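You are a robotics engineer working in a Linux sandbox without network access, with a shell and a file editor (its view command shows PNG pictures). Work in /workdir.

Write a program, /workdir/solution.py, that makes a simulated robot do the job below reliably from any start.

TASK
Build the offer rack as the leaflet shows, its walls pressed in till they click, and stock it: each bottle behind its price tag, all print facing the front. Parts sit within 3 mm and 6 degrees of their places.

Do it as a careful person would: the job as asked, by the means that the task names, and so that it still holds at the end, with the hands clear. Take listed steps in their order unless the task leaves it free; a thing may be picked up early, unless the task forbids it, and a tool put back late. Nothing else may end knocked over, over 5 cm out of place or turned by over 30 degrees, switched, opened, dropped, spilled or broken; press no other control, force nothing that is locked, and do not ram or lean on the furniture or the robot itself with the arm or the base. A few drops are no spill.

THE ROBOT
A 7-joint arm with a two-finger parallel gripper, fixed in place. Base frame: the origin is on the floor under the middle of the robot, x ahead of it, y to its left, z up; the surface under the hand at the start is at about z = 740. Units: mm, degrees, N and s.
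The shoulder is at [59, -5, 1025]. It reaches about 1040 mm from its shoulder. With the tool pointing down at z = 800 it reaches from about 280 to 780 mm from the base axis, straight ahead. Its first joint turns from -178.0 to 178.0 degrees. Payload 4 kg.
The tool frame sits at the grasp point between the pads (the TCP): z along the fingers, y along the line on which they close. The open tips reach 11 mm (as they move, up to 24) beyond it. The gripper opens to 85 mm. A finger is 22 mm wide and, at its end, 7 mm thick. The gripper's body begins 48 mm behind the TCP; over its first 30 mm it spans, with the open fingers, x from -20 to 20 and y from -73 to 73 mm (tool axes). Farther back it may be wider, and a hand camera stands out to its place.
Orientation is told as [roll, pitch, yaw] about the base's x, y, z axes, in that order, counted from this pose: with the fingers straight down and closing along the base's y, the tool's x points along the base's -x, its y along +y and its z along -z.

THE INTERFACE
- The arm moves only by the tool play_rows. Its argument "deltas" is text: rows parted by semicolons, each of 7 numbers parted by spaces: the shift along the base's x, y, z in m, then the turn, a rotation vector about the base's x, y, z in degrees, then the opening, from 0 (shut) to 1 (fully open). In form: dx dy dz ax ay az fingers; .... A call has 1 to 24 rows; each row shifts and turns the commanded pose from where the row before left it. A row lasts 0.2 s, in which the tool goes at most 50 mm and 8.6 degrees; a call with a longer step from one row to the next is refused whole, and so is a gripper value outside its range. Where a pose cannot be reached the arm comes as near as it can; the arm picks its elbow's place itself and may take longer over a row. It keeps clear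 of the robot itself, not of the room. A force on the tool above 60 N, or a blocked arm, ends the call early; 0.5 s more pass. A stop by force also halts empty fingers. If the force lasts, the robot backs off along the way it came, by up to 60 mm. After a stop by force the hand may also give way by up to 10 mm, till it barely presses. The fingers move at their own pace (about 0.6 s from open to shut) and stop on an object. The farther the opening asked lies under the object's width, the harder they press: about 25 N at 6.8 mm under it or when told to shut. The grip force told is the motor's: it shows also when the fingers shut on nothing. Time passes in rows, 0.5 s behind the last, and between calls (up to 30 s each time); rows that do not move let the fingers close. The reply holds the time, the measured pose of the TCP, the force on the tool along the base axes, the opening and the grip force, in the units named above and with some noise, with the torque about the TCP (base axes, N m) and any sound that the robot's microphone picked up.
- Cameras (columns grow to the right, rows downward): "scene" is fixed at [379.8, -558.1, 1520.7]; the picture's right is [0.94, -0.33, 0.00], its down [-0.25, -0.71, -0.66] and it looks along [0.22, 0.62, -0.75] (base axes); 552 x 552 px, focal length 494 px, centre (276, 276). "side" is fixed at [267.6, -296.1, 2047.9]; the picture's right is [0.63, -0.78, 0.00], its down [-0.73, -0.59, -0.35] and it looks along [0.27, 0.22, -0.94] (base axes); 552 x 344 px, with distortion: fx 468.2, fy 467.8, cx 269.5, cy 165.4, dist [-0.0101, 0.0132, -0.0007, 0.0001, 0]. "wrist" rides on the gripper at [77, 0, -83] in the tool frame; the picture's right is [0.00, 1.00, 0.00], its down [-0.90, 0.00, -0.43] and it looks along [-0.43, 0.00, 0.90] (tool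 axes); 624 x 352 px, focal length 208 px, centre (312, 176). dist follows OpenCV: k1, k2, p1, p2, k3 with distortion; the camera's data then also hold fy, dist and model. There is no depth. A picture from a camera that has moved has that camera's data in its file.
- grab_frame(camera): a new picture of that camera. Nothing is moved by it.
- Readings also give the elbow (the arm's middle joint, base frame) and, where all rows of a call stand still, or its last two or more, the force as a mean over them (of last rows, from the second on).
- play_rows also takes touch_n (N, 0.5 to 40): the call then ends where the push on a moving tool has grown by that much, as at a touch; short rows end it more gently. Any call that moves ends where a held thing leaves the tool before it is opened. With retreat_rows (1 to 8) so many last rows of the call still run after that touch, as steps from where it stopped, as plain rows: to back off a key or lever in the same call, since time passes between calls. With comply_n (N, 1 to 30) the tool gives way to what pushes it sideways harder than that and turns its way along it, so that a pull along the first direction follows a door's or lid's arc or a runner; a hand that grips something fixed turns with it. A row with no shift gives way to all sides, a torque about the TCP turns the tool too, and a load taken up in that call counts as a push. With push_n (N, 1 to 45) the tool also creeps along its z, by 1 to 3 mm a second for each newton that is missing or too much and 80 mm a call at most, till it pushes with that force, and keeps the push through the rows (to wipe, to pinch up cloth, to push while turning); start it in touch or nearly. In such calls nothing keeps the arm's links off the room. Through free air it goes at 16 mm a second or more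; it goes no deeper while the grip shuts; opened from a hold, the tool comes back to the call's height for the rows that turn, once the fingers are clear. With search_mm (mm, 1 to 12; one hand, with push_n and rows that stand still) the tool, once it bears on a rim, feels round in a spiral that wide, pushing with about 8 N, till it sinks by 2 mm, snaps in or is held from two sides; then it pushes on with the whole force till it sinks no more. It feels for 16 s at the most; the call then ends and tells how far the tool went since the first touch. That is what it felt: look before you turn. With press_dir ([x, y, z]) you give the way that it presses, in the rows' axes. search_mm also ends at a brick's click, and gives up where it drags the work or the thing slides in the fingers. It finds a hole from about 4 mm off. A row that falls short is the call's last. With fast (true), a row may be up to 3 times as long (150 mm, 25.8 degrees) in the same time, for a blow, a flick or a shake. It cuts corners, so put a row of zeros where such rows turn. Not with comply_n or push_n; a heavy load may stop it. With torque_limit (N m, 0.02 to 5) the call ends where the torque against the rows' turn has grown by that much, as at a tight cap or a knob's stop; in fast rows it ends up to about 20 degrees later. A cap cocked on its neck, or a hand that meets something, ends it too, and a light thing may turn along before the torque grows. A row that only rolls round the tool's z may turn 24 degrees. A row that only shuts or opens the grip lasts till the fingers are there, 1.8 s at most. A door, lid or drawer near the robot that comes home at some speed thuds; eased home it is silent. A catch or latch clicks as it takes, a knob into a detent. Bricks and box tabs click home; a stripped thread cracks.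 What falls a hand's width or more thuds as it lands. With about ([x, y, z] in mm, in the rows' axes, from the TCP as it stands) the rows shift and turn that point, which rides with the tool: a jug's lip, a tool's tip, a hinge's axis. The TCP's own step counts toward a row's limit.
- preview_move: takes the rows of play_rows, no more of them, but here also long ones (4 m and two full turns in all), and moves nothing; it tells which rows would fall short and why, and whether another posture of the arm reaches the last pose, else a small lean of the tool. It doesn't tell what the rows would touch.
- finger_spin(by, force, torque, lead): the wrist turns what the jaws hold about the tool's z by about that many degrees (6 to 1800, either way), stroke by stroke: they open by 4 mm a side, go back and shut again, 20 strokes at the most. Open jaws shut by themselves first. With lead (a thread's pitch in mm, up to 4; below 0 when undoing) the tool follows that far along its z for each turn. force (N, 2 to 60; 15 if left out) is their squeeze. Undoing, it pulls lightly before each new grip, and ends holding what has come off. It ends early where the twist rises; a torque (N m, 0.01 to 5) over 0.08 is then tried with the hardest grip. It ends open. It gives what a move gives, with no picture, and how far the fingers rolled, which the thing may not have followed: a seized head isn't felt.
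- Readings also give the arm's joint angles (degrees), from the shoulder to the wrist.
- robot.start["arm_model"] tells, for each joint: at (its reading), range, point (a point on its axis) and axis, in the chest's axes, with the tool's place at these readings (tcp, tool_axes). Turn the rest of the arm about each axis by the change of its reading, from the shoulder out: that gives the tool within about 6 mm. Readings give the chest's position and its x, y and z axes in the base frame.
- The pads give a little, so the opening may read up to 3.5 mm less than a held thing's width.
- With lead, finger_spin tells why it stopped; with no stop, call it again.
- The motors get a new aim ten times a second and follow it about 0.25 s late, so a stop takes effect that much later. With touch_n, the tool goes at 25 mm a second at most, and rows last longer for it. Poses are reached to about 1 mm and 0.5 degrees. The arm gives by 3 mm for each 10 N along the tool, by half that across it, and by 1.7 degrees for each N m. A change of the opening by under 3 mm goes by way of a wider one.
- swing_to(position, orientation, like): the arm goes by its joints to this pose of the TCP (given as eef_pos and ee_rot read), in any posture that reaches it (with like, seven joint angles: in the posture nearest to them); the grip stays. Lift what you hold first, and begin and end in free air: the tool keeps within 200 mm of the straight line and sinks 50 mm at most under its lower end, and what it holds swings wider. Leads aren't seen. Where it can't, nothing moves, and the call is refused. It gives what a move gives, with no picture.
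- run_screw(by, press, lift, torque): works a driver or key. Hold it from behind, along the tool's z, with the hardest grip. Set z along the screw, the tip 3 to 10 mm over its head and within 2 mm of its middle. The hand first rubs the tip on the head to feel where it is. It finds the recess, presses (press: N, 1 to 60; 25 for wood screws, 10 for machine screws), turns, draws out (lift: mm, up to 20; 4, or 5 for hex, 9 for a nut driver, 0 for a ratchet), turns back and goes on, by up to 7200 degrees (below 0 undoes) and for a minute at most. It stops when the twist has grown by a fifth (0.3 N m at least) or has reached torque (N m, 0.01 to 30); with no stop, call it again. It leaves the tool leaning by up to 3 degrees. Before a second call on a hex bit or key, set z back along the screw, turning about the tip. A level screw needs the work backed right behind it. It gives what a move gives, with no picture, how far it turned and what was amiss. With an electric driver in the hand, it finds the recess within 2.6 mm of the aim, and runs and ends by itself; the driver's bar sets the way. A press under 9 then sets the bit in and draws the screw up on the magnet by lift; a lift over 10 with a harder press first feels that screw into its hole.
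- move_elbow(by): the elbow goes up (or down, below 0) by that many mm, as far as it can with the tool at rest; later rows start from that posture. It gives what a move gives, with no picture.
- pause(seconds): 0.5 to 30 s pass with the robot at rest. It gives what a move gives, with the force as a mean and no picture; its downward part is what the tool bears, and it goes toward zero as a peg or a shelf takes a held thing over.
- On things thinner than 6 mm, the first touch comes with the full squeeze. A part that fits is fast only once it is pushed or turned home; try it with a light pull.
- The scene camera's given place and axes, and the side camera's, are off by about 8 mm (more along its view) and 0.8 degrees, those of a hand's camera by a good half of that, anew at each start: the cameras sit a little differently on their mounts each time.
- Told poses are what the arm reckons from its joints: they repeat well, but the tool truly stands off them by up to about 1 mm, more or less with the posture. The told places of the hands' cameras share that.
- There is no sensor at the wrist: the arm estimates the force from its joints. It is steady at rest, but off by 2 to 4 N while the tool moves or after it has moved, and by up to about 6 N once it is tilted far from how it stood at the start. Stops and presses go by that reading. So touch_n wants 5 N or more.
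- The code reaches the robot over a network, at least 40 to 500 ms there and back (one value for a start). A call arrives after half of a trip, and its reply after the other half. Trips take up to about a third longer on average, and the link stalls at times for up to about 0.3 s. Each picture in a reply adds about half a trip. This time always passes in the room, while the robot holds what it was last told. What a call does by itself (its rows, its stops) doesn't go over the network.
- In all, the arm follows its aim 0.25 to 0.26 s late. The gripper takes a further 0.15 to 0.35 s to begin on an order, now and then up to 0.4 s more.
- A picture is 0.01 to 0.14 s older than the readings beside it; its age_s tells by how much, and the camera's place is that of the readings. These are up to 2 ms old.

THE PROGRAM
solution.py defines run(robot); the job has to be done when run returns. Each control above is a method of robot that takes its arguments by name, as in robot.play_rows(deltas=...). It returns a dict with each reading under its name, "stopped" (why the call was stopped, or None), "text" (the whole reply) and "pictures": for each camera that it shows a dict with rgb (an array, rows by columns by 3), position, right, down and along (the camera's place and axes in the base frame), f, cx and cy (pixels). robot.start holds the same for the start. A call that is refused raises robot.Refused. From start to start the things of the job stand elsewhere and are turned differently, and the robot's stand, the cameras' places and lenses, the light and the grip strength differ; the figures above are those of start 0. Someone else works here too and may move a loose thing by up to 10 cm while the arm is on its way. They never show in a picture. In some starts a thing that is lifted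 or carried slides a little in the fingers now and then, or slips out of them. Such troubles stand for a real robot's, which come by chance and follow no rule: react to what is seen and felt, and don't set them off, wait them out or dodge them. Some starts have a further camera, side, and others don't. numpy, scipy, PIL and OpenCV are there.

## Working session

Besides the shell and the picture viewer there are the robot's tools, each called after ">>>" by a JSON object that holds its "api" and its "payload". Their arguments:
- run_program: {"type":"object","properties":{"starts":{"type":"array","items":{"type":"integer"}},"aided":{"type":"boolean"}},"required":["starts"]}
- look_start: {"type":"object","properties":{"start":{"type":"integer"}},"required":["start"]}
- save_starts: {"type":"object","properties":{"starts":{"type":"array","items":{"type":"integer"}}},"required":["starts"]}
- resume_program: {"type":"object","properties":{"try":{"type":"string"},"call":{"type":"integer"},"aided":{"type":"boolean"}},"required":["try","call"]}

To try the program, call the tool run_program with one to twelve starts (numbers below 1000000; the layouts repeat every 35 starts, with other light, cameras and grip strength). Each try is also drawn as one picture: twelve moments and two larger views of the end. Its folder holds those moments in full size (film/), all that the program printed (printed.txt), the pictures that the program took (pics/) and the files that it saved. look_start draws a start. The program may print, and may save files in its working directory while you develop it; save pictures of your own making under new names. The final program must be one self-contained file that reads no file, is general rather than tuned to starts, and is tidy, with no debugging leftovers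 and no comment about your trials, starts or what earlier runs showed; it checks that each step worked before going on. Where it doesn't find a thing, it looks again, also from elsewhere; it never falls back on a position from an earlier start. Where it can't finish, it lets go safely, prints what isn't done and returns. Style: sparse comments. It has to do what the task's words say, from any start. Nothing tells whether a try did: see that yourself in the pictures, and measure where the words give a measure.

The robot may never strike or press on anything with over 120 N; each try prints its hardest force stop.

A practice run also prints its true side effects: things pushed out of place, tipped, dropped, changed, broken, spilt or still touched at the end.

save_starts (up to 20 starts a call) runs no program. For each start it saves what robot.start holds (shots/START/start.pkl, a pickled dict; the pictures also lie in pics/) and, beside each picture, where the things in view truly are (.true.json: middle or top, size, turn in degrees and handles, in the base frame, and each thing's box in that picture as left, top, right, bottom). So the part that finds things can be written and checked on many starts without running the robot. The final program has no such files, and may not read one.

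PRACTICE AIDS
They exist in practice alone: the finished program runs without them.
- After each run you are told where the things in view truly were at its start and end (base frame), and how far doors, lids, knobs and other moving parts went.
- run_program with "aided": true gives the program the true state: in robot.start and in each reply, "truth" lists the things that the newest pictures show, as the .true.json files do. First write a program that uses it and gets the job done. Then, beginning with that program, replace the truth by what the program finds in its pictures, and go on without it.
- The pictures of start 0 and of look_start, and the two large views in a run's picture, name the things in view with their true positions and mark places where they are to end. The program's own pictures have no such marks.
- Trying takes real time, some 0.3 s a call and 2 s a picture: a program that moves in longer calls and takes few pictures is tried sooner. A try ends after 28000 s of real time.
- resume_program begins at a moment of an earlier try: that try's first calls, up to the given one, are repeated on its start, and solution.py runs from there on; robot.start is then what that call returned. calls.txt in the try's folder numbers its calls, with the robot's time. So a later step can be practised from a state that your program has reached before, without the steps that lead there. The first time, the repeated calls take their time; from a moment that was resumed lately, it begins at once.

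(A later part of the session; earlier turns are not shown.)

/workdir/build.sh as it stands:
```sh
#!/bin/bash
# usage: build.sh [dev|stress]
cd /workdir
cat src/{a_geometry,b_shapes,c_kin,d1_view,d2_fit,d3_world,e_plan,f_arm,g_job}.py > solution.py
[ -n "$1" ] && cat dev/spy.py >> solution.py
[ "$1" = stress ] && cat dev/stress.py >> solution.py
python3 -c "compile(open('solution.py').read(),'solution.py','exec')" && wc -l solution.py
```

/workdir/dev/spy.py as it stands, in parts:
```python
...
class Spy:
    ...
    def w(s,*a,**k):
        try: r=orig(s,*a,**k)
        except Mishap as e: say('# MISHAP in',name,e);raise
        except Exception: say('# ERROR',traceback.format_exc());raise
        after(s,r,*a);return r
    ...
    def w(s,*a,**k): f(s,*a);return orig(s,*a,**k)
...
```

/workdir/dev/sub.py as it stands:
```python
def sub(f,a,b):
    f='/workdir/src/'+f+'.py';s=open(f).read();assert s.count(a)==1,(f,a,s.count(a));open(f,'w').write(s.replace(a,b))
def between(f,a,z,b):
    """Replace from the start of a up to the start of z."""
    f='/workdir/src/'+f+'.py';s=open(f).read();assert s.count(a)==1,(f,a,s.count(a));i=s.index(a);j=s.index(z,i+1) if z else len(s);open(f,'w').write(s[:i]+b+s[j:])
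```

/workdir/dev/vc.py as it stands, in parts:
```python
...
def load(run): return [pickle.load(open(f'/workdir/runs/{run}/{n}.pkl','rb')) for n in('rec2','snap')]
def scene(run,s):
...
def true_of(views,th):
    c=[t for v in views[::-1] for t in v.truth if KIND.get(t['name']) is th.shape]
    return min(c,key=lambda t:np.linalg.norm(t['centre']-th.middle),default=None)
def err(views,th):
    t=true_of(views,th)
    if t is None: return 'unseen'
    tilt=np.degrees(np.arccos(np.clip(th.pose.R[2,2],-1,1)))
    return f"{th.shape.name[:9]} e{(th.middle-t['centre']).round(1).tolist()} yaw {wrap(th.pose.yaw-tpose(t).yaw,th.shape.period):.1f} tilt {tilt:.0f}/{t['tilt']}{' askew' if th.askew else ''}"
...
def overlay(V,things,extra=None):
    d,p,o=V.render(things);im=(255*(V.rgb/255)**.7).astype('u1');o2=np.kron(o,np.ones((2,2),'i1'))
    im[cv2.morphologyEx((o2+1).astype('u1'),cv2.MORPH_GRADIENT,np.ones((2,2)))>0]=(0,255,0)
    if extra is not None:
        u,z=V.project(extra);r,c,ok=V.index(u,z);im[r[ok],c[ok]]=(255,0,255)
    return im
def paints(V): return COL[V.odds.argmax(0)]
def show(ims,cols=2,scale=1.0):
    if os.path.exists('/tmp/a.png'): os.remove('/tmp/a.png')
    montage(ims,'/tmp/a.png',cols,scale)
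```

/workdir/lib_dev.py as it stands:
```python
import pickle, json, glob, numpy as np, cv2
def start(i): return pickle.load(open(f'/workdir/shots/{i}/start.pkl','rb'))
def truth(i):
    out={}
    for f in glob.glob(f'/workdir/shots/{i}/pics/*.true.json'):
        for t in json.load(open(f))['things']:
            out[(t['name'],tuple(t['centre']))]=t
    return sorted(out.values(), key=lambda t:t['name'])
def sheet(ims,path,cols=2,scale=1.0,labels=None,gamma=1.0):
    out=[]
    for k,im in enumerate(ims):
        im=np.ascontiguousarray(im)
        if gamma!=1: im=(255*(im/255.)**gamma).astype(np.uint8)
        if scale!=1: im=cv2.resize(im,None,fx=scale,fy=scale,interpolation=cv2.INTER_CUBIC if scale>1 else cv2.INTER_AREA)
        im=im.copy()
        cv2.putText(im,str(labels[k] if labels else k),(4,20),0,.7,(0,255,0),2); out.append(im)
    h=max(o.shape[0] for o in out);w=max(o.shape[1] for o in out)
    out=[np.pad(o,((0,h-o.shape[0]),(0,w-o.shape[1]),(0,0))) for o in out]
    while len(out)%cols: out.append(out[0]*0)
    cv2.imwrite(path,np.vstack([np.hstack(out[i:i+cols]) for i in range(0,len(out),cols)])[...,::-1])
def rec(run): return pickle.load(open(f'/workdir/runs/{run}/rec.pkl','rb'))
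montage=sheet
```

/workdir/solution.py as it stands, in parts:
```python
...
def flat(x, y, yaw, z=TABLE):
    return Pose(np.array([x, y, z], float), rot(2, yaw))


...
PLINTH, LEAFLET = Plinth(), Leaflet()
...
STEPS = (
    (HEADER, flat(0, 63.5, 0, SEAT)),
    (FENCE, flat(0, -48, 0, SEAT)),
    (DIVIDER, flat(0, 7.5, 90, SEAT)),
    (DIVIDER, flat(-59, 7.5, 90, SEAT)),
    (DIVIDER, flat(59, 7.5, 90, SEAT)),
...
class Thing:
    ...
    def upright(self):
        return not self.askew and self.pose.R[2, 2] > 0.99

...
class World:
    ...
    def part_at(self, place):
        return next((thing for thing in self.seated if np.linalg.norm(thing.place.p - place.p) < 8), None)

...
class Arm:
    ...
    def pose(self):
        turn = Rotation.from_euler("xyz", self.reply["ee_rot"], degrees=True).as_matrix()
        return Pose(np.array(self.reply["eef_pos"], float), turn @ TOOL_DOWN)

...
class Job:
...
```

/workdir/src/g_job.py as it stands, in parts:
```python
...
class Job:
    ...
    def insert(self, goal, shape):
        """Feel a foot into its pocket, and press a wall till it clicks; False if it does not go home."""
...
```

View /workdir/runs/023_start301/film.png

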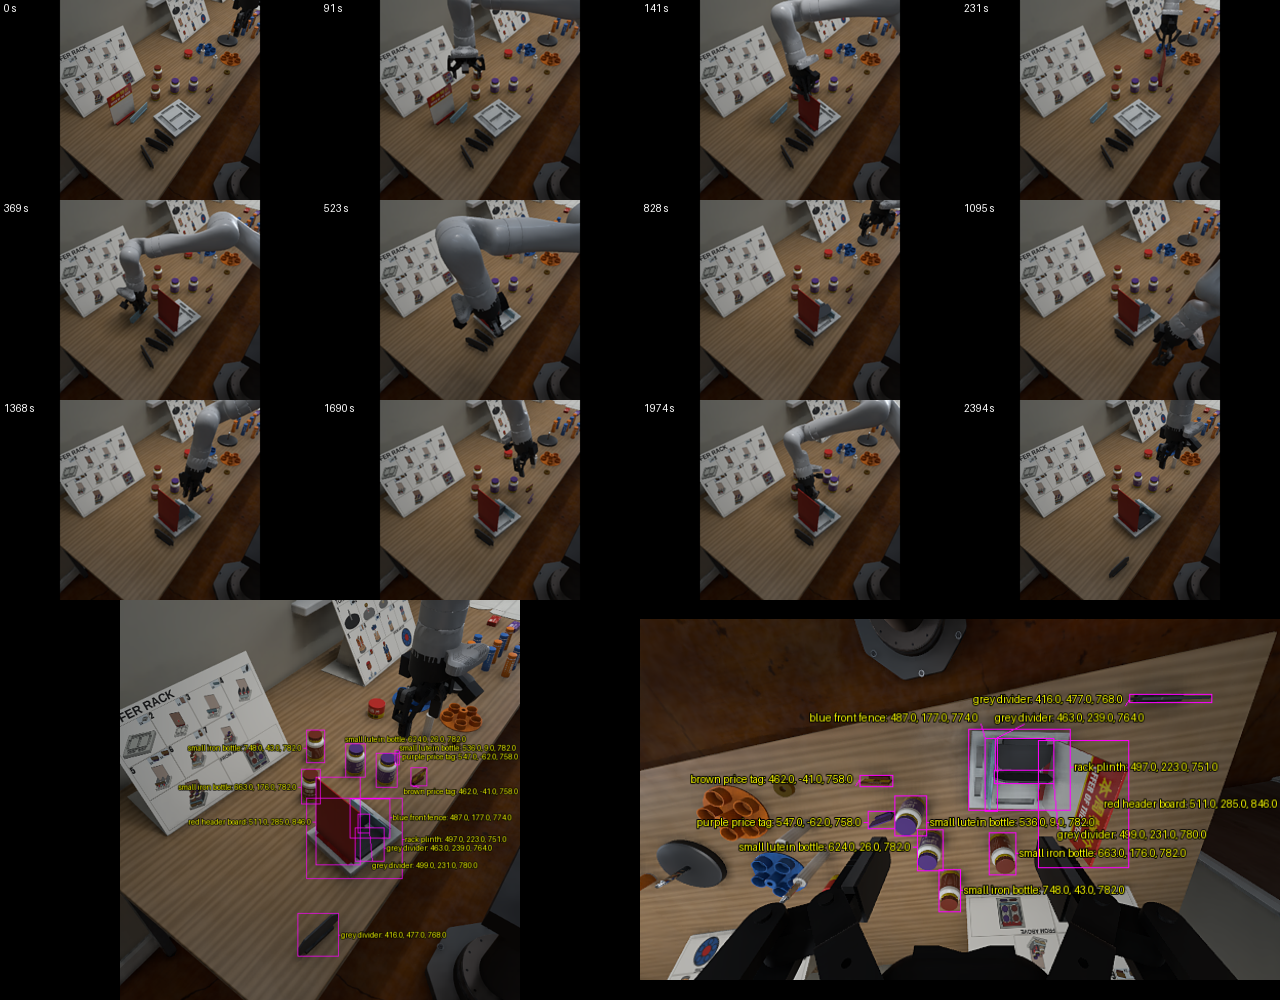

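```bash
cd /workdir && python3 - <<'E'
exec(open('/workdir/dev/sub.py').read())
sub('b_shapes','return not self.askew and self.pose.R[2, 2] > 0.99','return not self.askew and bool(self.pose.R[2, 2] > 0.99)')
E
cp solution.py dev/clean_023.py; ./build.sh dev
```

```text
2502 solution.py
```

>>> {"api": "run_program", "payload": {"starts": [301,307], "aided": true}}

```text
start 301: the program ran to its end; ended at 1150 s after 433 calls; force stops 0; side effects: none; picture: runs/024_start301/film.png
truly, at the start (base frame, mm): rack plinth middle [497.0, 223.0, 751.0], turned -13.0 degrees; brown price tag middle [462.0, -41.0, 758.0], turned -104.0 degrees; small iron bottle middle [663.0, 176.0, 782.0], turned -153.0 degrees; small iron bottle middle [748.0, 43.0, 782.0], turned 15.0 degrees; purple price tag middle [421.0, 25.0, 758.0], turned -88.0 degrees; small lutein bottle middle [536.0, 9.0, 782.0], turned -87.0 degrees; small lutein bottle middle [609.0, 76.0, 782.0], turned -90.0 degrees; grey divider middle [484.0, 405.0, 768.0], turned -81.0 degrees; grey divider middle [480.0, 357.0, 768.0], turned -94.0 degrees; grey divider middle [483.0, 470.0, 768.0], turned -113.0 degrees; blue front fence middle [656.0, 315.0, 762.0], turned 91.0 degrees; red header board middle [705.0, 366.0, 834.0], turned -97.0 degrees; short post middle [534.0, -240.0, 784.0], turned -90.0 degrees; brass bearing middle [444.0, -240.0, 745.0], turned 90.0 degrees; long post middle [619.0, -240.0, 809.0], turned -90.0 degrees; orange turntable middle [479.0, -375.0, 759.0], turned -90.0 degrees
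truly, at the end (base frame, mm): rack plinth middle [497.0, 223.0, 751.0], turned -13.0 degrees; brown price tag middle [453.0, 162.0, 770.0], turned -13.0 degrees; small iron bottle middle [477.0, 262.0, 805.0], turned -12.0 degrees; small iron bottle middle [466.0, 211.0, 805.0], turned -11.0 degrees; purple price tag middle [511.0, 149.0, 770.0], turned -12.0 degrees; small lutein bottle middle [522.0, 197.0, 805.0], turned -14.0 degrees; small lutein bottle middle [534.0, 250.0, 805.0], turned -11.0 degrees; grey divider middle [442.0, 243.0, 780.0], turned 167.0 degrees; grey divider middle [557.0, 218.0, 780.0], turned -13.0 degrees; grey divider middle [499.0, 231.0, 780.0], turned -13.0 degrees; blue front fence middle [487.0, 176.0, 774.0], turned -13.0 degrees; red header board middle [511.0, 285.0, 846.0], turned -13.0 degrees
the lutein bottle slipped out of the fingers
The rack is built and stocked.
offs 0.4/0 0.8/1 1.7/1 2.2/2 0.7/2 0.9/-1 walls 1.3 real 986 cpu 124 pics 88

start 307: the program ran to its end; ended at 1135 s after 469 calls; force stops 0; side effects: none; picture: runs/024_start307/film.png
truly, at the start (base frame, mm): rack plinth middle [396.0, 179.0, 751.0], turned -30.0 degrees; brown price tag middle [409.0, -61.0, 758.0], turned -66.0 degrees; small iron bottle middle [391.0, 21.0, 782.0], turned -76.0 degrees; small iron bottle middle [572.0, -56.0, 782.0], turned -122.0 degrees; purple price tag middle [314.0, -19.0, 758.0], turned 88.0 degrees; small lutein bottle middle [481.0, -66.0, 782.0], turned -139.0 degrees; small lutein bottle middle [556.0, 25.0, 782.0], turned -163.0 degrees; grey divider middle [460.0, 339.0, 768.0], turned -79.0 degrees; grey divider middle [329.0, 382.0, 768.0], turned -80.0 degrees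; grey divider middle [489.0, 452.0, 768.0], turned -123.0 degrees; blue front fence middle [539.0, 164.0, 762.0], turned -90.0 degrees; red header board middle [598.0, 414.0, 834.0], turned -72.0 degrees; leaflet middle [729.0, 105.0, 873.0], turned -93.0 degrees; long post middle [519.0, -290.0, 809.0], turned -90.0 degrees; short post middle [434.0, -290.0, 784.0], turned -90.0 degrees; round offer sign middle [614.0, -290.0, 762.0], turned -90.0 degrees
truly, at the end (base frame, mm): rack plinth middle [396.0, 179.0, 751.0], turned -30.0 degrees; brown price tag middle [336.0, 134.0, 770.0], turned -30.0 degrees; small iron bottle middle [361.0, 176.0, 805.0], turned -30.0 degrees; small iron bottle middle [388.0, 224.0, 805.0], turned -30.0 degrees; purple price tag middle [387.0, 104.0, 770.0], turned -30.0 degrees; small lutein bottle middle [412.0, 147.0, 805.0], turned -29.0 degrees; small lutein bottle middle [438.0, 195.0, 805.0], turned -29.0 degrees; grey divider middle [399.0, 185.0, 780.0], turned 150.0 degrees; grey divider middle [348.0, 214.0, 780.0], turned 150.0 degrees; grey divider middle [450.0, 156.0, 780.0], turned 150.0 degrees; blue front fence middle [372.0, 137.0, 774.0], turned -30.0 degrees; red header board middle [427.0, 233.0, 846.0], turned -30.0 degrees; leaflet middle [729.0, 105.0, 873.0], turned -93.0 degrees
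the divider did not go into its place
The rack is built and stocked.
offs 0.2/0 0.3/0 0.7/0 1.0/0 1.3/1 0.6/1 walls 1.2 real 1029 cpu 120 pics 92
```

```bash
cd /workdir && ls runs/023_start301/pics | sed -n '1,16p;470,476p' | tr '\n' ' '; echo; cat runs/023_start301/pics/$(ls runs/023_start301/pics | grep json | sed -n 20p); echo; python3 - <<'E'
for run in ('023_start307','023_start301'):
    L=[l.split() for l in open(f'/workdir/runs/{run}/calls.txt')]
    s=''
    for l in L:
        c={'swing_to':'s','grab_frame':'G','play_rows':'.'}.get(l[3],'?')
        if int(l[0])%50==1: s+=f'\n{l[0]:>4} {l[1]:>7} '
        s+=c
    print(run,s)
E
ls dev
```

```text
000_scene.json 000_scene.png 000_side.json 000_side.png 000_wrist.json 000_wrist.png 003_wrist.json 003_wrist.png 005_wrist.json 005_wrist.png 008_wrist.json 008_wrist.png 011_wrist.json 011_wrist.png 013_wrist.json 013_wrist.png 906_wrist.png 908_wrist.json 908_wrist.png 910_wrist.json 910_wrist.png 912_wrist.json 912_wrist.png 
{"position": [380.1, -57.2, 1142.6], "right": [0.6703, 0.7421, -0.0014], "down": [0.669, -0.6035, 0.4339], "along": [0.3211, -0.2917, -0.901], "f": 207.6, "cx": 312.0, "cy": 176.0, "age_s": 0.03}
023_start307 
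   1     5.6 sGsGsGsGsGsGsGsGsGsGsGsG.s.G.........G.......s..G.
  51   160.0 s.G..s.G.........G........s..Gs.G..s.G..........G.
 101   278.4 ......................s.GsGsGsGsGsGs.G.sG..G......
 151   413.3 ....G.......................s.GsGsGsGsGsGsG.s.G..s
 201   550.8 .G...........G.......................s.GsGsGsGsGsG
 251   685.5 sG.s.G..s.G...........G............s..GsG.s.G.....
 301   797.8 .....G........................s.GsGsGsGsGsGsGs.G..
 351   932.0 G...........G.......................s.GsGsGsGsGsGs
 401  1069.0 Gs.G..G...........G.........s..G.sG..G..........G.
 451  1180.5 .......s..G.s.G..s.G.........G........s..GsGs.G.sG
 501  1285.1 .s.G..........G.......s..GsGsG.sG.s.G.............
 551  1423.8 G........s.GsGsGsG.sG.........G........GsGs.G.s.G.
 601  1524.6 .s.G...........G.......s..GsG.s.GsssG.sG..........
 651  1666.2 G......s.GsGsG.s.GsG.s.G.sG.s.G.GsG.s.GsGsGsGs
023_start301 
   1    16.2 sGsGsGsGsGsGsGsGsGsGsGsG.s.G.........G............
  51   148.8 .........................................s.GsGsGsG
 101   256.7 sGsGsGsG.s.G.........G.......s..G.s.G..s.G........
 151   391.3 ..G........s..GsG..s.G............G.........s..GsG
 201   536.0 ..s.G..........s.GsGsGsGsGsGs.Gs.G..s.G.s.GsGsGsGs
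 251   683.8 GsGs.Gs.G..s.G.s.GsGsGsGsGsGs.Gs.G..s.G.s.GsGsGsGs
 301   840.5 GsGs.G.s.G..s.G..s.GsGsGsGsGsGs.G.s.G..s.G..s.GsGs
 351   980.5 GsGsGsGs.G.s.G.s......s.G.s.GsG.sGsGsGsGsGsGs.G.s.
 401  1154.0 G.s......s..GsGsG.sGsGsGsGsGsGs.Gs.G..s.G..s.GsGsG
 451  1330.4 sGsGsGs.Gs.G..s.G..s.GsGsGsGsGsGs.Gs.G..s......s.G
 501  1486.9 sGsG..sGsGsGsGsGsGsGsGsGsGsGsGsGsG.G.sGsGsGsGsGsGs
 551  1638.7 .G.sG.G.sGsGsGsGsGsGs.G.sG.Gs.G.s.G..G............
 601  1749.0 ...s..G.s.G.sGsGsG.sG...........s..G.s.G.G.sGsGsGs
 651  1849.0 GsGsGs.G.s.G..s.G.s.GsGsGsGsGsGs.G.s.G..s......s.G
 701  1993.1 sGsGsGsG..s.G.s.GsGsGsGsGsGs.G.s.G.s.G.s.G.sG.s.G.
 751  2128.6 .............s..G.s.G.s.G..s......s..GsGsG..sGsGsG
 801  2257.4 sGsGsGs.G.s.G.s.G.s.GsG.s.G.........s.GsGsGsGsGsGs
b1.py
b2.py
b3.py
b4.py
b5.py
b6.py
b7.py
c1.py
c2.py
cal.pkl
clean_023.py
exp_base.py
exp_drag.py
exp_rake.py
exp_right.py
f1.py
f1.sh
fake.py
fk.sh
grip.py
i1.py
i2.py
labels.pkl
leaf.py
lg.sh
measure.py
measure2.py
p1.py
p2.py
pix.npz
replay.py
s1.py
s2.py
slips.py
spy.py
stress.py
study.py
sub.py
t2.py
true_world.py
v0.py
v1.py
v10.py
v11.py
v12.py
v12s.py
v13.py
v2.py
v3.py
v4.py
v5.py
v6.py
v7.py
v8.py
v9.py
vb.py
vc.py
w1.py
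w2.py
w3.py
w4.py
w5.py
w6.py
x1.py
x2.py
x3.py
y1.py
y2.py
y3.py
z1.py
```

View /workdir/runs/023_start307/film.png

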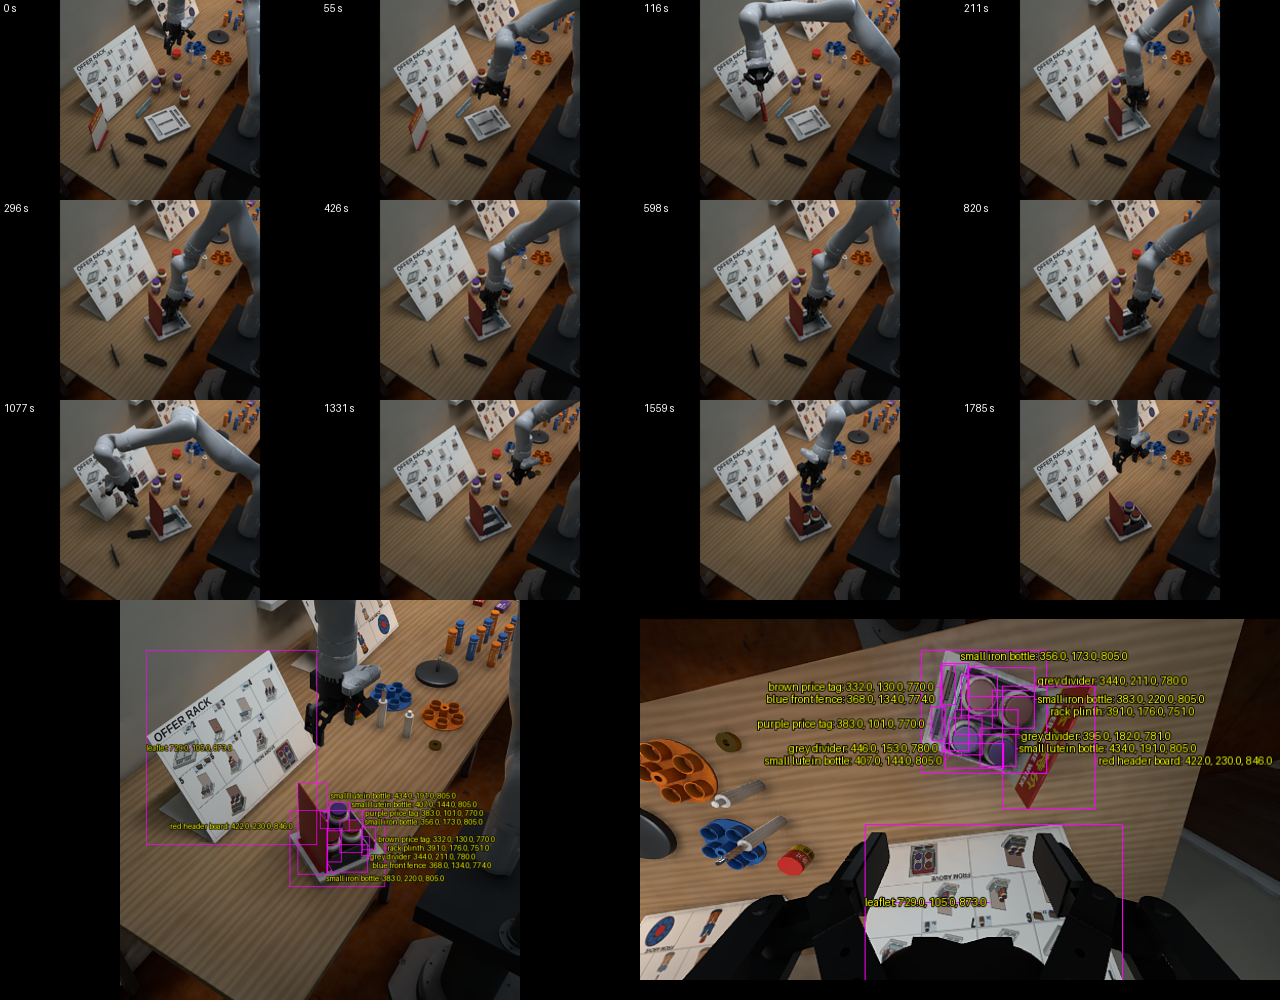

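```bash
cd /workdir && sed -n '97,124p;264,292p' runs/023_start307/calls.txt | tr '\n' ';' | sed 's/ s play_rows//g'; echo; python3 dev/i1.py 024; grep -n -B26 -A3 "MISHAP in advance the divider did not" runs/024_start307/log.txt | cut -c1-200 | sed 's/<put<perform<advance<complete//; s/<put<perform//'
```

```text
97 274.4;98 275.3;99 275.6 s grab_frame;100 276.7;101 278.4;102 280.1;103 281.6;104 283.0;105 291.4;106 293.1;107 294.8;108 296.5;109 298.2;110 299.8;111 302.4;112 309.1;113 314.6;114 320.1;115 321.0;116 321.9;117 323.9;118 326.7;119 328.0;120 329.6;121 330.6;122 332.2;123 340.8 s swing_to;124 342.5;264 705.5;265 706.8;266 708.4;267 709.9;268 718.0;269 723.5;270 729.0;271 731.1;272 732.0;273 732.2 s grab_frame;274 733.4;275 735.1;276 736.9;277 738.4;278 739.9;279 748.2;280 749.9;281 751.6;282 753.4;283 755.1;284 756.6;285 763.7;286 770.7 s swing_to;287 772.2;288 773.9;289 774.1 s grab_frame;290 779.2 s swing_to;291 779.5 s grab_frame;292 783.6;
024_start307 divider 8 a807 S802~ p p p p r the divider did not go into its place
('board', 'a d !', True) 1
('board', 'a!', True) 1
('divider', 'a S!~', True) 3
('divider', 'a S~ p p p p r', False) 1
('divider', 'a p! p', True) 1
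('divider', 'a!', True) 2
('fence', 'a S!~', True) 1
('fence', 'a!', True) 1
('tag', 'a', True) 4
137-# confirm 3 divider at [460, 340, 768] e[0.1, 0.5, -0.0] yaw -0.1 tilt 0/0
138-91 t246.0 follow<go<take<perform  [474.0, 342.6, 830.8] [0.1, -7.8, -168.9] F[-0.5, -1.2, -1.6] g21.6/0.1 q[37, 48, -1, 75, -3, 64, -25]  
139-92 t248.1 follow<approach<take<perform {'touch_n': 9} [473.6, 342.3, 803.3] [0.1, -7.9, -168.9] F[-1.8, -0.7, -0.2] g21.6/0.0 q[37, 50, -1, 76, -3, 61, -25]  
140-93 t249.7 follow<approach<take<perform {'touch_n': 9} [474.2, 342.7, 787.5] [0.1, -7.9, -168.9] F[-0.6, -0.7, -0.8] g21.6/0.0 q[37, 51, -1, 77, -3, 59, -25]  
141-94 t251.0 grip<take<perform<advance  [474.2, 342.7, 787.8] [0.1, -7.9, -168.9] F[-0.5, -0.5, -0.9] g10.8/0.1 q[37, 51, -1, 77, -3, 59, -25]  
142-95 t252.3 grip<take<perform<advance  [474.2, 342.6, 787.7] [0.1, -7.9, -168.9] F[-0.3, -0.3, -0.9] g4.0/17.4 q[37, 51, -1, 77, -3, 59, -25]  
143-# took divider lean 8 cost 0.0 gap 22 foot False tipped False
144-96 t253.8 follow<withdraw<perform<advance  [473.9, 342.5, 829.9] [0.1, -7.8, -169.0] F[-0.1, -1.3, -1.2] g4.0/18.7 q[37, 48, -1, 75, -3, 64, -25]  
145-97 t260.7 follow<travel<travel<carry_to<perform<advance  [582.0, 201.2, 831.9] [1.7, -4.2, 136.3] F[-0.3, -1.3, -1.7] g4.0/18.8 q[26, 48, 12, 75, -13, 62, -54]  
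146-98 t266.2 follow<travel<travel<carry_to<perform<advance  [541.4, 116.2, 830.8] [0.2, -6.0, 74.0] F[-0.7, -1.4, -0.8] g4.0/18.2 q[26, 39, 25, 98, -29, 48, -92]  
147-99 t269.3 follow<travel<travel<carry_to<perform<advance  [382.0, 154.7, 860.5] [0.0, -7.8, 60.7] F[-0.2, -1.8, -1.0] g4.0/18.2 q[45, 21, 30, 126, -29, 34, -112]  
148-100 t270.2 follow<go<travel<travel<carry_to  [381.9, 154.7, 860.4] [0.0, -7.8, 60.8] F[0.0, -1.7, -1.2] g4.0/17.8 q[45, 21, 30, 126, -29, 34, -112]  
149-101 PIC
150-# confirm 1 plinth at [396, 180, 751] e[0.2, 0.5, 0.0] yaw 0.3 tilt 0/0
151-102 t271.5 follow<go<carry_to<perform<advance  [392.8, 173.8, 860.8] [0.0, -7.7, 60.2] F[-1.0, -2.1, -2.2] g4.0/18.1 q[47, 22, 30, 122, -29, 35, -116]  
152-103 t273.2 follow<approach<insert {'touch_n': 7} [392.7, 173.6, 843.3] [0.1, -7.8, 60.2] F[-2.2, -4.1, -1.4] g4.0/18.2 q[45, 25, 28, 124, -32, 32, -112]  
153-104 t275.0 follow<approach<insert {'touch_n': 7} [392.6, 173.8, 824.9] [0.1, -7.7, 60.2] F[-3.6, -5.7, -0.3] g4.0/17.9 q[43, 27, 26, 125, -35, 29, -110]  
154-105 t276.5 follow<approach<insert {'touch_n': 7} [392.6, 173.9, 812.4] [0.0, -7.8, 60.2] F[-0.7, -2.7, -0.5] g4.0/18.1 q[41, 29, 23, 126, -38, 27, -107]  
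155-106 t278.1 follow<approach<insert {'touch_n': 7} [392.0, 173.5, 807.4] [0.1, -8.1, 60.4] F[-1.8, -3.5, -0.6] g4.0/17.8 q[40, 29, 22, 126, -39, 25, -105]  stopped in row 4: touch; the c
156-107 t286.1 press<insert<advance {'push_n': 14, 'search_mm': 4} [391.1, 170.7, 802.0] [0.0, -10.8, 60.3] F[-1.3, 0.2, -0.1] g4.0/17.6 q[33, 29, 16, 129, -45, 21, -98]  stopped in row 5:
157-108 t287.8 press<insert<advance {'push_n': 14} [391.2, 170.7, 801.7] [0.0, -11.1, 60.3] F[-3.7, -1.6, 14.8] g4.0/18.4 q[33, 29, 15, 129, -45, 20, -97]  
158-109 t289.5 press<insert<advance {'push_n': 20} [391.6, 170.9, 800.5] [0.0, -11.2, 60.4] F[-4.9, -1.7, 18.7] g4.0/18.5 q[32, 29, 14, 129, -46, 20, -97]  
159-110 t291.2 press<insert<advance {'push_n': 26} [391.7, 171.6, 793.3] [0.0, -11.4, 60.4] F[-4.2, 0.5, 18.7] g4.0/18.1 q[30, 30, 12, 129, -48, 18, -95]  
160-111 t292.9 press<insert<advance {'push_n': 2} [391.4, 171.1, 793.3] [0.1, -11.1, 60.3] F[-0.7, 1.4, 2.3] g4.0/18.3 q[31, 30, 13, 129, -47, 19, -96]  
161-112 t294.4 follow<resists_pull<insert {'touch_n': 8} [391.4, 171.4, 798.0] [-0.1, -10.9, 60.4] F[0.2, 1.0, -2.9] g4.0/18.3 q[33, 29, 15, 129, -46, 20, -97]  
162-113 t297.1 follow<advance  [392.4, 172.1, 874.2] [0.0, -7.7, 60.2] F[-0.9, -1.5, -1.0] g4.0/18.7 q[48, 21, 32, 122, -26, 38, -118]  
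163:# MISHAP in advance the divider did not go into its place
164-114 t303.6 follow<travel<travel<stand<put_away<recover  [521.5, 115.8, 850.2] [-6.9, 2.0, 166.8] F[-0.6, -2.2, -1.3] g4.0/18.3 q[11, 33, 0, 102, -9, 41, -17]  
165-115 t309.1 follow<travel<travel<stand<put_away<recover  [572.9, 189.9, 833.1] [-1.3, -2.3, -157.5] F[-0.3, -0.6, 0.2] g4.0/18.4 q[17, 46, -5, 79, 3, 58, 1]  
166-116 t314.6 follow<travel<travel<stand<put_away<recover  [462.1, 329.3, 828.3] [-0.3, -8.0, -140.0] F[-0.5, -0.6, -1.0] g4.0/17.6 q[35, 47, -8, 78, 6, 63, -4]  
```

```bash
cd /workdir && python3 dev/i1.py 018 019 020 021 | tail -32 | cut -c1-150; python3 - <<'E'
import sys;sys.path.insert(0,'/workdir')
from lib_dev import *
import glob
L=[l.split() for l in open('runs/023_start301/calls.txt')]
G=[int(l[0]) for l in L if l[3]=='grab_frame']
P=sorted(glob.glob('runs/023_start301/pics/*_wrist.png'))[1:]
print(len(G),len(P))
m=dict(zip(G,P))
sel=[c for c in G if c>=205][:16]
print(sel)
pick=[sel[0]]+sel[7:12]
ims=[(255*(cv2.imread(m[c])[...,::-1]/255)**.65).astype('u1') for c in pick];print(pick)
montage(ims,'/tmp/a.png',2,1.0)
E
```

```text
020_start204 divider 16 a833 d a814 S809 p r the divider did not go into its place
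020_start204 divider 8 a834 d d a811 S809 p r the divider did not go into its place
020_start204 divider 8 a833 d d a810 S807 p r the divider did not go into its place
020_start204 divider 8 a832 d d a808 S805 p r the divider did not go into its place
021_start185 header board 8 a932 d d931 d d930 d d929 d928 d928 d d927 d d927 p p p p r the header board did not go into its place
021_start196 divider 8 a837 d d a818 S816 p r the divider did not go into its place
021_start204 header board 24 a934 d934 d d938 d933 d d932 d d932 d d932 d d931 d930 d d930 d930 d930 d930 d d930 d930 d930 d d930 S930 p r the header 
021_start204 divider 16 a814 S809 p r the divider did not go into its place
021_start204 divider 16 a830 d d a814 S812 p r the divider did not go into its place
021_start204 divider 16 a813 S812~ p p p p r the divider did not go into its place
('board', 'a', False) 3
('board', 'a d !', True) 8
('board', 'a d S p r', False) 1
('board', 'a d S!~', True) 1
('board', 'a d p p p p r', False) 1
('board', 'a!', True) 27
('divider', 'a S p r', False) 1
('divider', 'a S!~', True) 28
('divider', 'a S~ p p p p r', False) 1
('divider', 'a d ', False) 1
('divider', 'a d ! a', True) 1
('divider', 'a d a S p r', False) 7
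('divider', 'a d a S!~', True) 4
('divider', 'a d a!', True) 4
('divider', 'a!', True) 67
('fence', 'a S!~', True) 9
('fence', 'a p p p p r', False) 1
('fence', 'a p p! p', True) 2
('fence', 'a!', True) 25
('tag', 'a', True) 35
('tag', 'a S', True) 4
('tag', 'a S~', True) 25
235 235
[205, 218, 220, 222, 224, 226, 228, 231, 234, 239, 243, 245, 247, 249, 251, 253]
[205, 231, 234, 239, 243, 245]
```

View /tmp/a.png

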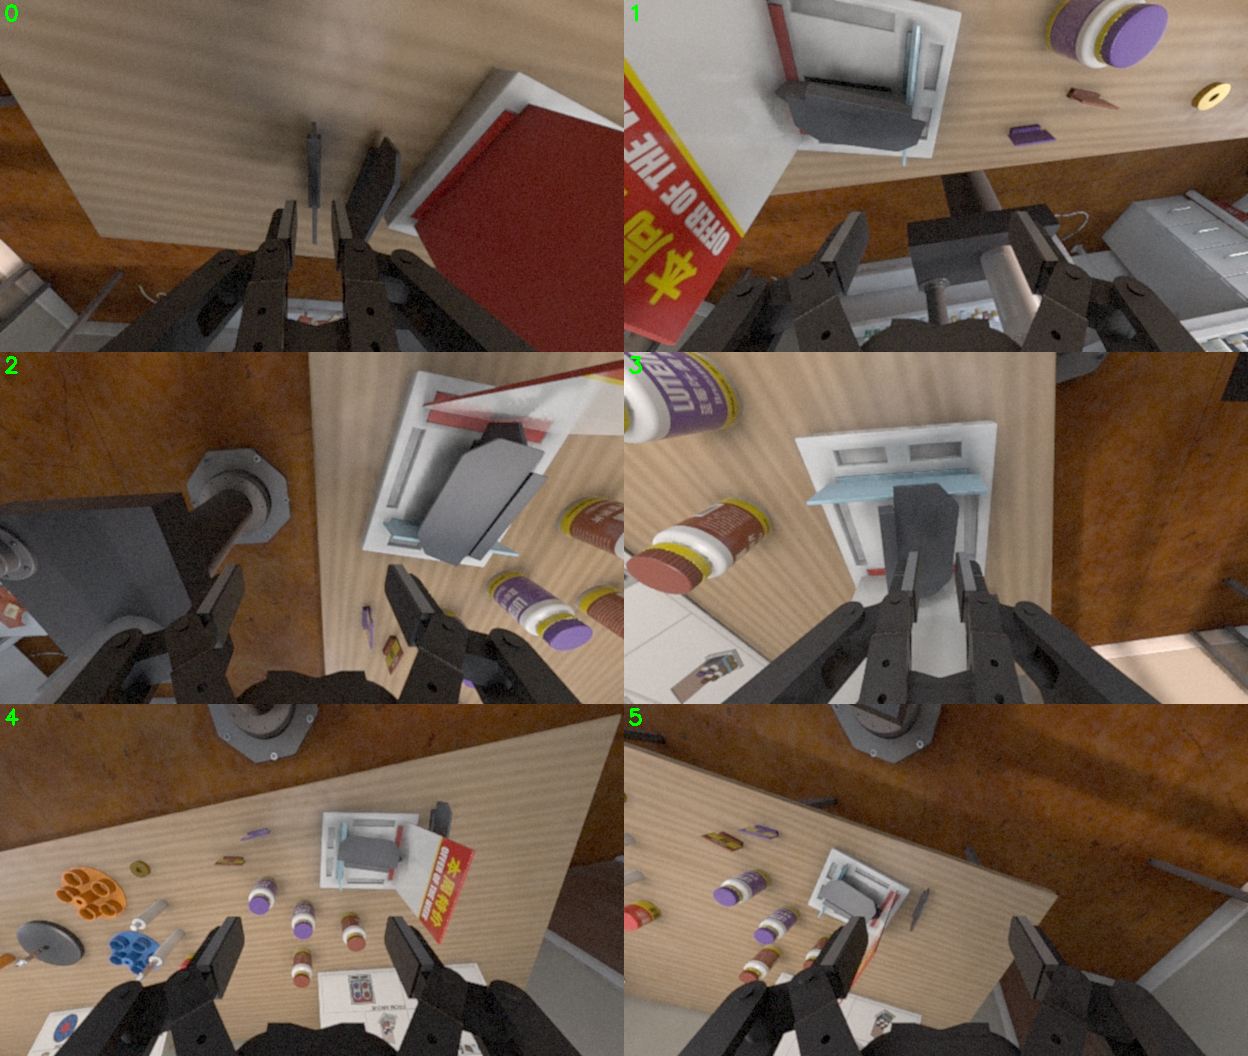

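```bash
cd /workdir && cat > dev/resume.py <<'E'


_init=Job.__init__
def _preset(s,robot):
    _init(s,robot);w=s.world
    w.plinth=Thing(PLINTH,flat(*RESUME[0]))
    w.things=[w.plinth]+[Thing(STEPS[k][0],w.plinth.pose@STEPS[k][1],STEPS[k][1]) for k in RESUME[1]]
    global STEPS_ALL
    s.open_steps=lambda:[(sh,pl) for sh,pl in STEPS[:RESUME[2]] if not w.part_at(pl)]
    s.check=lambda place:None
Job.__init__=_preset
E
cat > build_res.sh <<'E'
#!/bin/bash
# usage: build_res.sh "(x,y,yaw),[seated],last_step" tries
cd /workdir; ./build.sh dev; echo "RESUME=($1)
TRIES=$2" >> solution.py; cat dev/resume.py >> solution.py
E
chmod +x build_res.sh; ./build_res.sh "(497,223,-13),[0,1,2],4" 14
```

```text
2502 solution.py
```

>>> {"api": "resume_program", "payload": {"try": "023_start301", "call": 218, "aided": true}}

```text
start 301: the program ran to its end; ended at 1202 s after 207 calls; force stops 0; side effects: none; picture: runs/025_start301/film.png
truly, at the start (base frame, mm): rack plinth middle [497.0, 223.0, 751.0], turned -13.0 degrees; brown price tag middle [462.0, -41.0, 758.0], turned -104.0 degrees; small iron bottle middle [663.0, 176.0, 782.0], turned -153.0 degrees; small iron bottle middle [748.0, 43.0, 782.0], turned 15.0 degrees; purple price tag middle [421.0, 25.0, 758.0], turned -88.0 degrees; small lutein bottle middle [536.0, 9.0, 782.0], turned -87.0 degrees; small lutein bottle middle [609.0, 76.0, 782.0], turned -90.0 degrees; grey divider middle [484.0, 405.0, 768.0], turned -81.0 degrees; grey divider middle [480.0, 357.0, 768.0], turned -94.0 degrees; grey divider middle [483.0, 470.0, 768.0], turned -113.0 degrees; blue front fence middle [656.0, 315.0, 762.0], turned 91.0 degrees; red header board middle [705.0, 366.0,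 834.0], turned -97.0 degrees; short post middle [534.0, -240.0, 784.0], turned -90.0 degrees; brass bearing middle [444.0, -240.0, 745.0], turned 90.0 degrees; long post middle [619.0, -240.0, 809.0], turned -90.0 degrees; orange turntable middle [479.0, -375.0, 759.0], turned -90.0 degrees
truly, at the end (base frame, mm): rack plinth middle [497.0, 223.0, 751.0], turned -13.0 degrees; brown price tag middle [462.0, -41.0, 758.0], turned -104.0 degrees; small iron bottle middle [663.0, 176.0, 782.0], turned -153.0 degrees; small iron bottle middle [748.0, 43.0, 782.0], turned 15.0 degrees; purple price tag middle [421.0, 25.0, 758.0], turned -88.0 degrees; small lutein bottle middle [536.0, 9.0, 782.0], turned -87.0 degrees; small lutein bottle middle [609.0, 76.0, 782.0], turned -90.0 degrees; grey divider middle [482.0, 227.0, 805.0], turned -13.0 degrees; grey divider middle [480.0, 357.0, 768.0], turned -94.0 degrees; grey divider middle [499.0, 231.0, 780.0], turned -13.0 degrees; blue front fence middle [487.0, 177.0, 774.0], turned -12.0 degrees; red header board middle [511.0, 285.0, 846.0], turned -13.0 degrees
the divider is not where it was
the divider has shifted
the divider has shifted
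the divider has shifted
the divider has shifted
the divider has shifted
Not in place: divider
offs 203.8/-91 153.2/-75 207.6/-140 203.4/-140 191.0/-77 151.4/-77 walls 58.9 real 563 cpu 122 pics 74
```

```bash
cd /workdir && grep "^#" runs/025_start301/log.txt | grep -v "bottle\|tag\|leaflet\|plinth at" | cut -c1-150 | head -50; cat > /tmp/t1.py <<'E'
exec(open('/workdir/dev/vc.py').read())
run='025_start301'
S=[s for s in load(run)[1] if s['kind']=='confirm']
print([(s['call'],len(s['views'])) for s in S])
s=[s for s in S if len(s['views'])>=3][1]
w,views,th,held=scene(run,s)
print(true_of(views,th))
ims=[overlay(v,w.things) for v in views[-4:]]+[paints(v) for v in views[-2:]]
print(err(views,th),th.pose.p,th.pose.R)
show(ims)
E
python3 /tmp/t1.py
```

```text
# label unread 6
# label unread 6
# label unread 6
# label unread 6
#   divider at [480, 358, 768] e[-0.1, 0.6, 0.0] yaw -0.4 tilt 0/0 
#   divider at [473, 225, 780] e[-26.5, -6.0, -0.0] yaw -4.3 tilt 0/0 
# label unread 12
# label unread 12
# label unread 12
# label unread 12
# found 12 missing [] 
#   divider at [483, 359, 768] e[2.8, 1.6, -0.0] yaw -1.2 tilt 0/0 
#   divider at [470, 227, 780] e[-28.6, -3.9, -0.0] yaw -9.3 tilt 0/0 
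# found 16 missing [] 
#   divider at [482, 357, 768] e[1.8, 0.2, -0.0] yaw 0.3 tilt 0/0 
#   divider at [468, 226, 770] e[-30.7, -4.6, -9.6] yaw -6.3 tilt 21/0 askew 
# confirm 3 divider at [473, 231, 772] e[-26.1, -0.3, -8.1] yaw -6.3 tilt 57/0 askew
# examined 3 divider at [473, 231, 772] e[-26.1, -0.3, -8.1] yaw -6.3 tilt 57/0 askew
# ACCEPT 2 0 False off [-5.5, 3.5, 4.8] -6.6 true ([0.7, -0.1, 0.0], 0, 0)
# dragged divider [-102.0, 64.0, 0.0] cost 8 lean 22
# MISHAP in confirm the divider is not where it was
# MISHAP in examine the divider is not where it was
# MISHAP in advance the divider is not where it was
# found 7 missing [] 
#   divider at [482, 357, 768] e[1.6, -0.2, -0.0] yaw -0.1 tilt 0/0 
#   divider at [475, 237, 790] e[-7.0, 10.1, -15.0] yaw -0.3 tilt 0/112 
# confirm 2 divider at [465, 240, 777] e[-16.7, 12.7, -27.8] yaw 0.8 tilt 25/112 askew
# examined 2 divider at [465, 240, 777] e[-16.7, 12.7, -27.8] yaw 0.8 tilt 25/112 askew
# ACCEPT 2 0 False off [-2.4, -24.9, -0.2] 0.4 true ([0.7, -0.1, 0.0], 0, 0)
# confirm 3 divider at [471, 228, 780] e[-11.5, 0.5, -24.8] yaw 0.7 tilt 9/112 askew
# MISHAP in take the divider has shifted
# MISHAP in advance the divider has shifted
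# found 7 missing [] 
#   divider at [482, 357, 768] e[1.6, -0.2, -0.0] yaw -0.1 tilt 0/0 
#   divider at [467, 228, 780] e[-15.2, 1.1, -25.0] yaw 0.7 tilt 0/112 
# confirm 2 divider at [467, 229, 780] e[-15.3, 2.0, -25.0] yaw 1.0 tilt 0/112
# examined 2 divider at [467, 229, 780] e[-15.3, 2.0, -25.0] yaw 1.0 tilt 0/112
# ACCEPT 8 0 False off [-8.7, -26.2, 0.0] 0.5 true ([201.8, 11.0, -22.5], -140, 0)
# confirm 3 divider at [475, 238, 781] e[-24.3, 7.1, 0.9] yaw -1.0 tilt 71/0 askew
# MISHAP in take the divider has shifted
# MISHAP in advance the divider has shifted
# found 7 missing [] 
#   divider at [482, 357, 768] e[1.6, -0.2, -0.0] yaw -0.0 tilt 0/0 
#   divider at [473, 227, 790] e[-8.9, 0.2, -15.0] yaw 1.1 tilt 0/112 
# confirm 2 divider at [469, 227, 780] e[-13.3, 0.4, -25.4] yaw 0.7 tilt 2/112 askew
# examined 2 divider at [469, 227, 780] e[-13.3, 0.4, -25.4] yaw 0.7 tilt 2/112 askew
# ACCEPT 8 0 False off [-9.8, -28.8, -0.4] 0.2 true ([201.8, 11.0, -22.5], -140, 0)
# confirm 3 divider at [460, 234, 768] e[-38.9, 3.4, -12.0] yaw 0.3 tilt 0/0
# MISHAP in take the divider has shifted
# MISHAP in advance the divider has shifted
[(44, 3), (61, 3), (81, 2), (85, 3), (106, 2), (111, 3), (133, 2), (138, 3), (160, 2), (165, 3), (186, 2), (191, 3)]
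{'name': 'grey divider', 'centre': [480.0, 357.0, 768.0], 'size': [12.0, 105.0, 56.0], 'yaw': -94.0, 'tilt': 0, 'foot_top_z': [740.0, 796.0]}
divider e[-108.7, -62.5, 3.9] yaw 74.7 tilt 57/0 askew [394.31 289.55 756.76] [[ 0.32 -0.47 -0.82]
 [ 0.93  0.33  0.18]
 [ 0.19 -0.82  0.54]]
```

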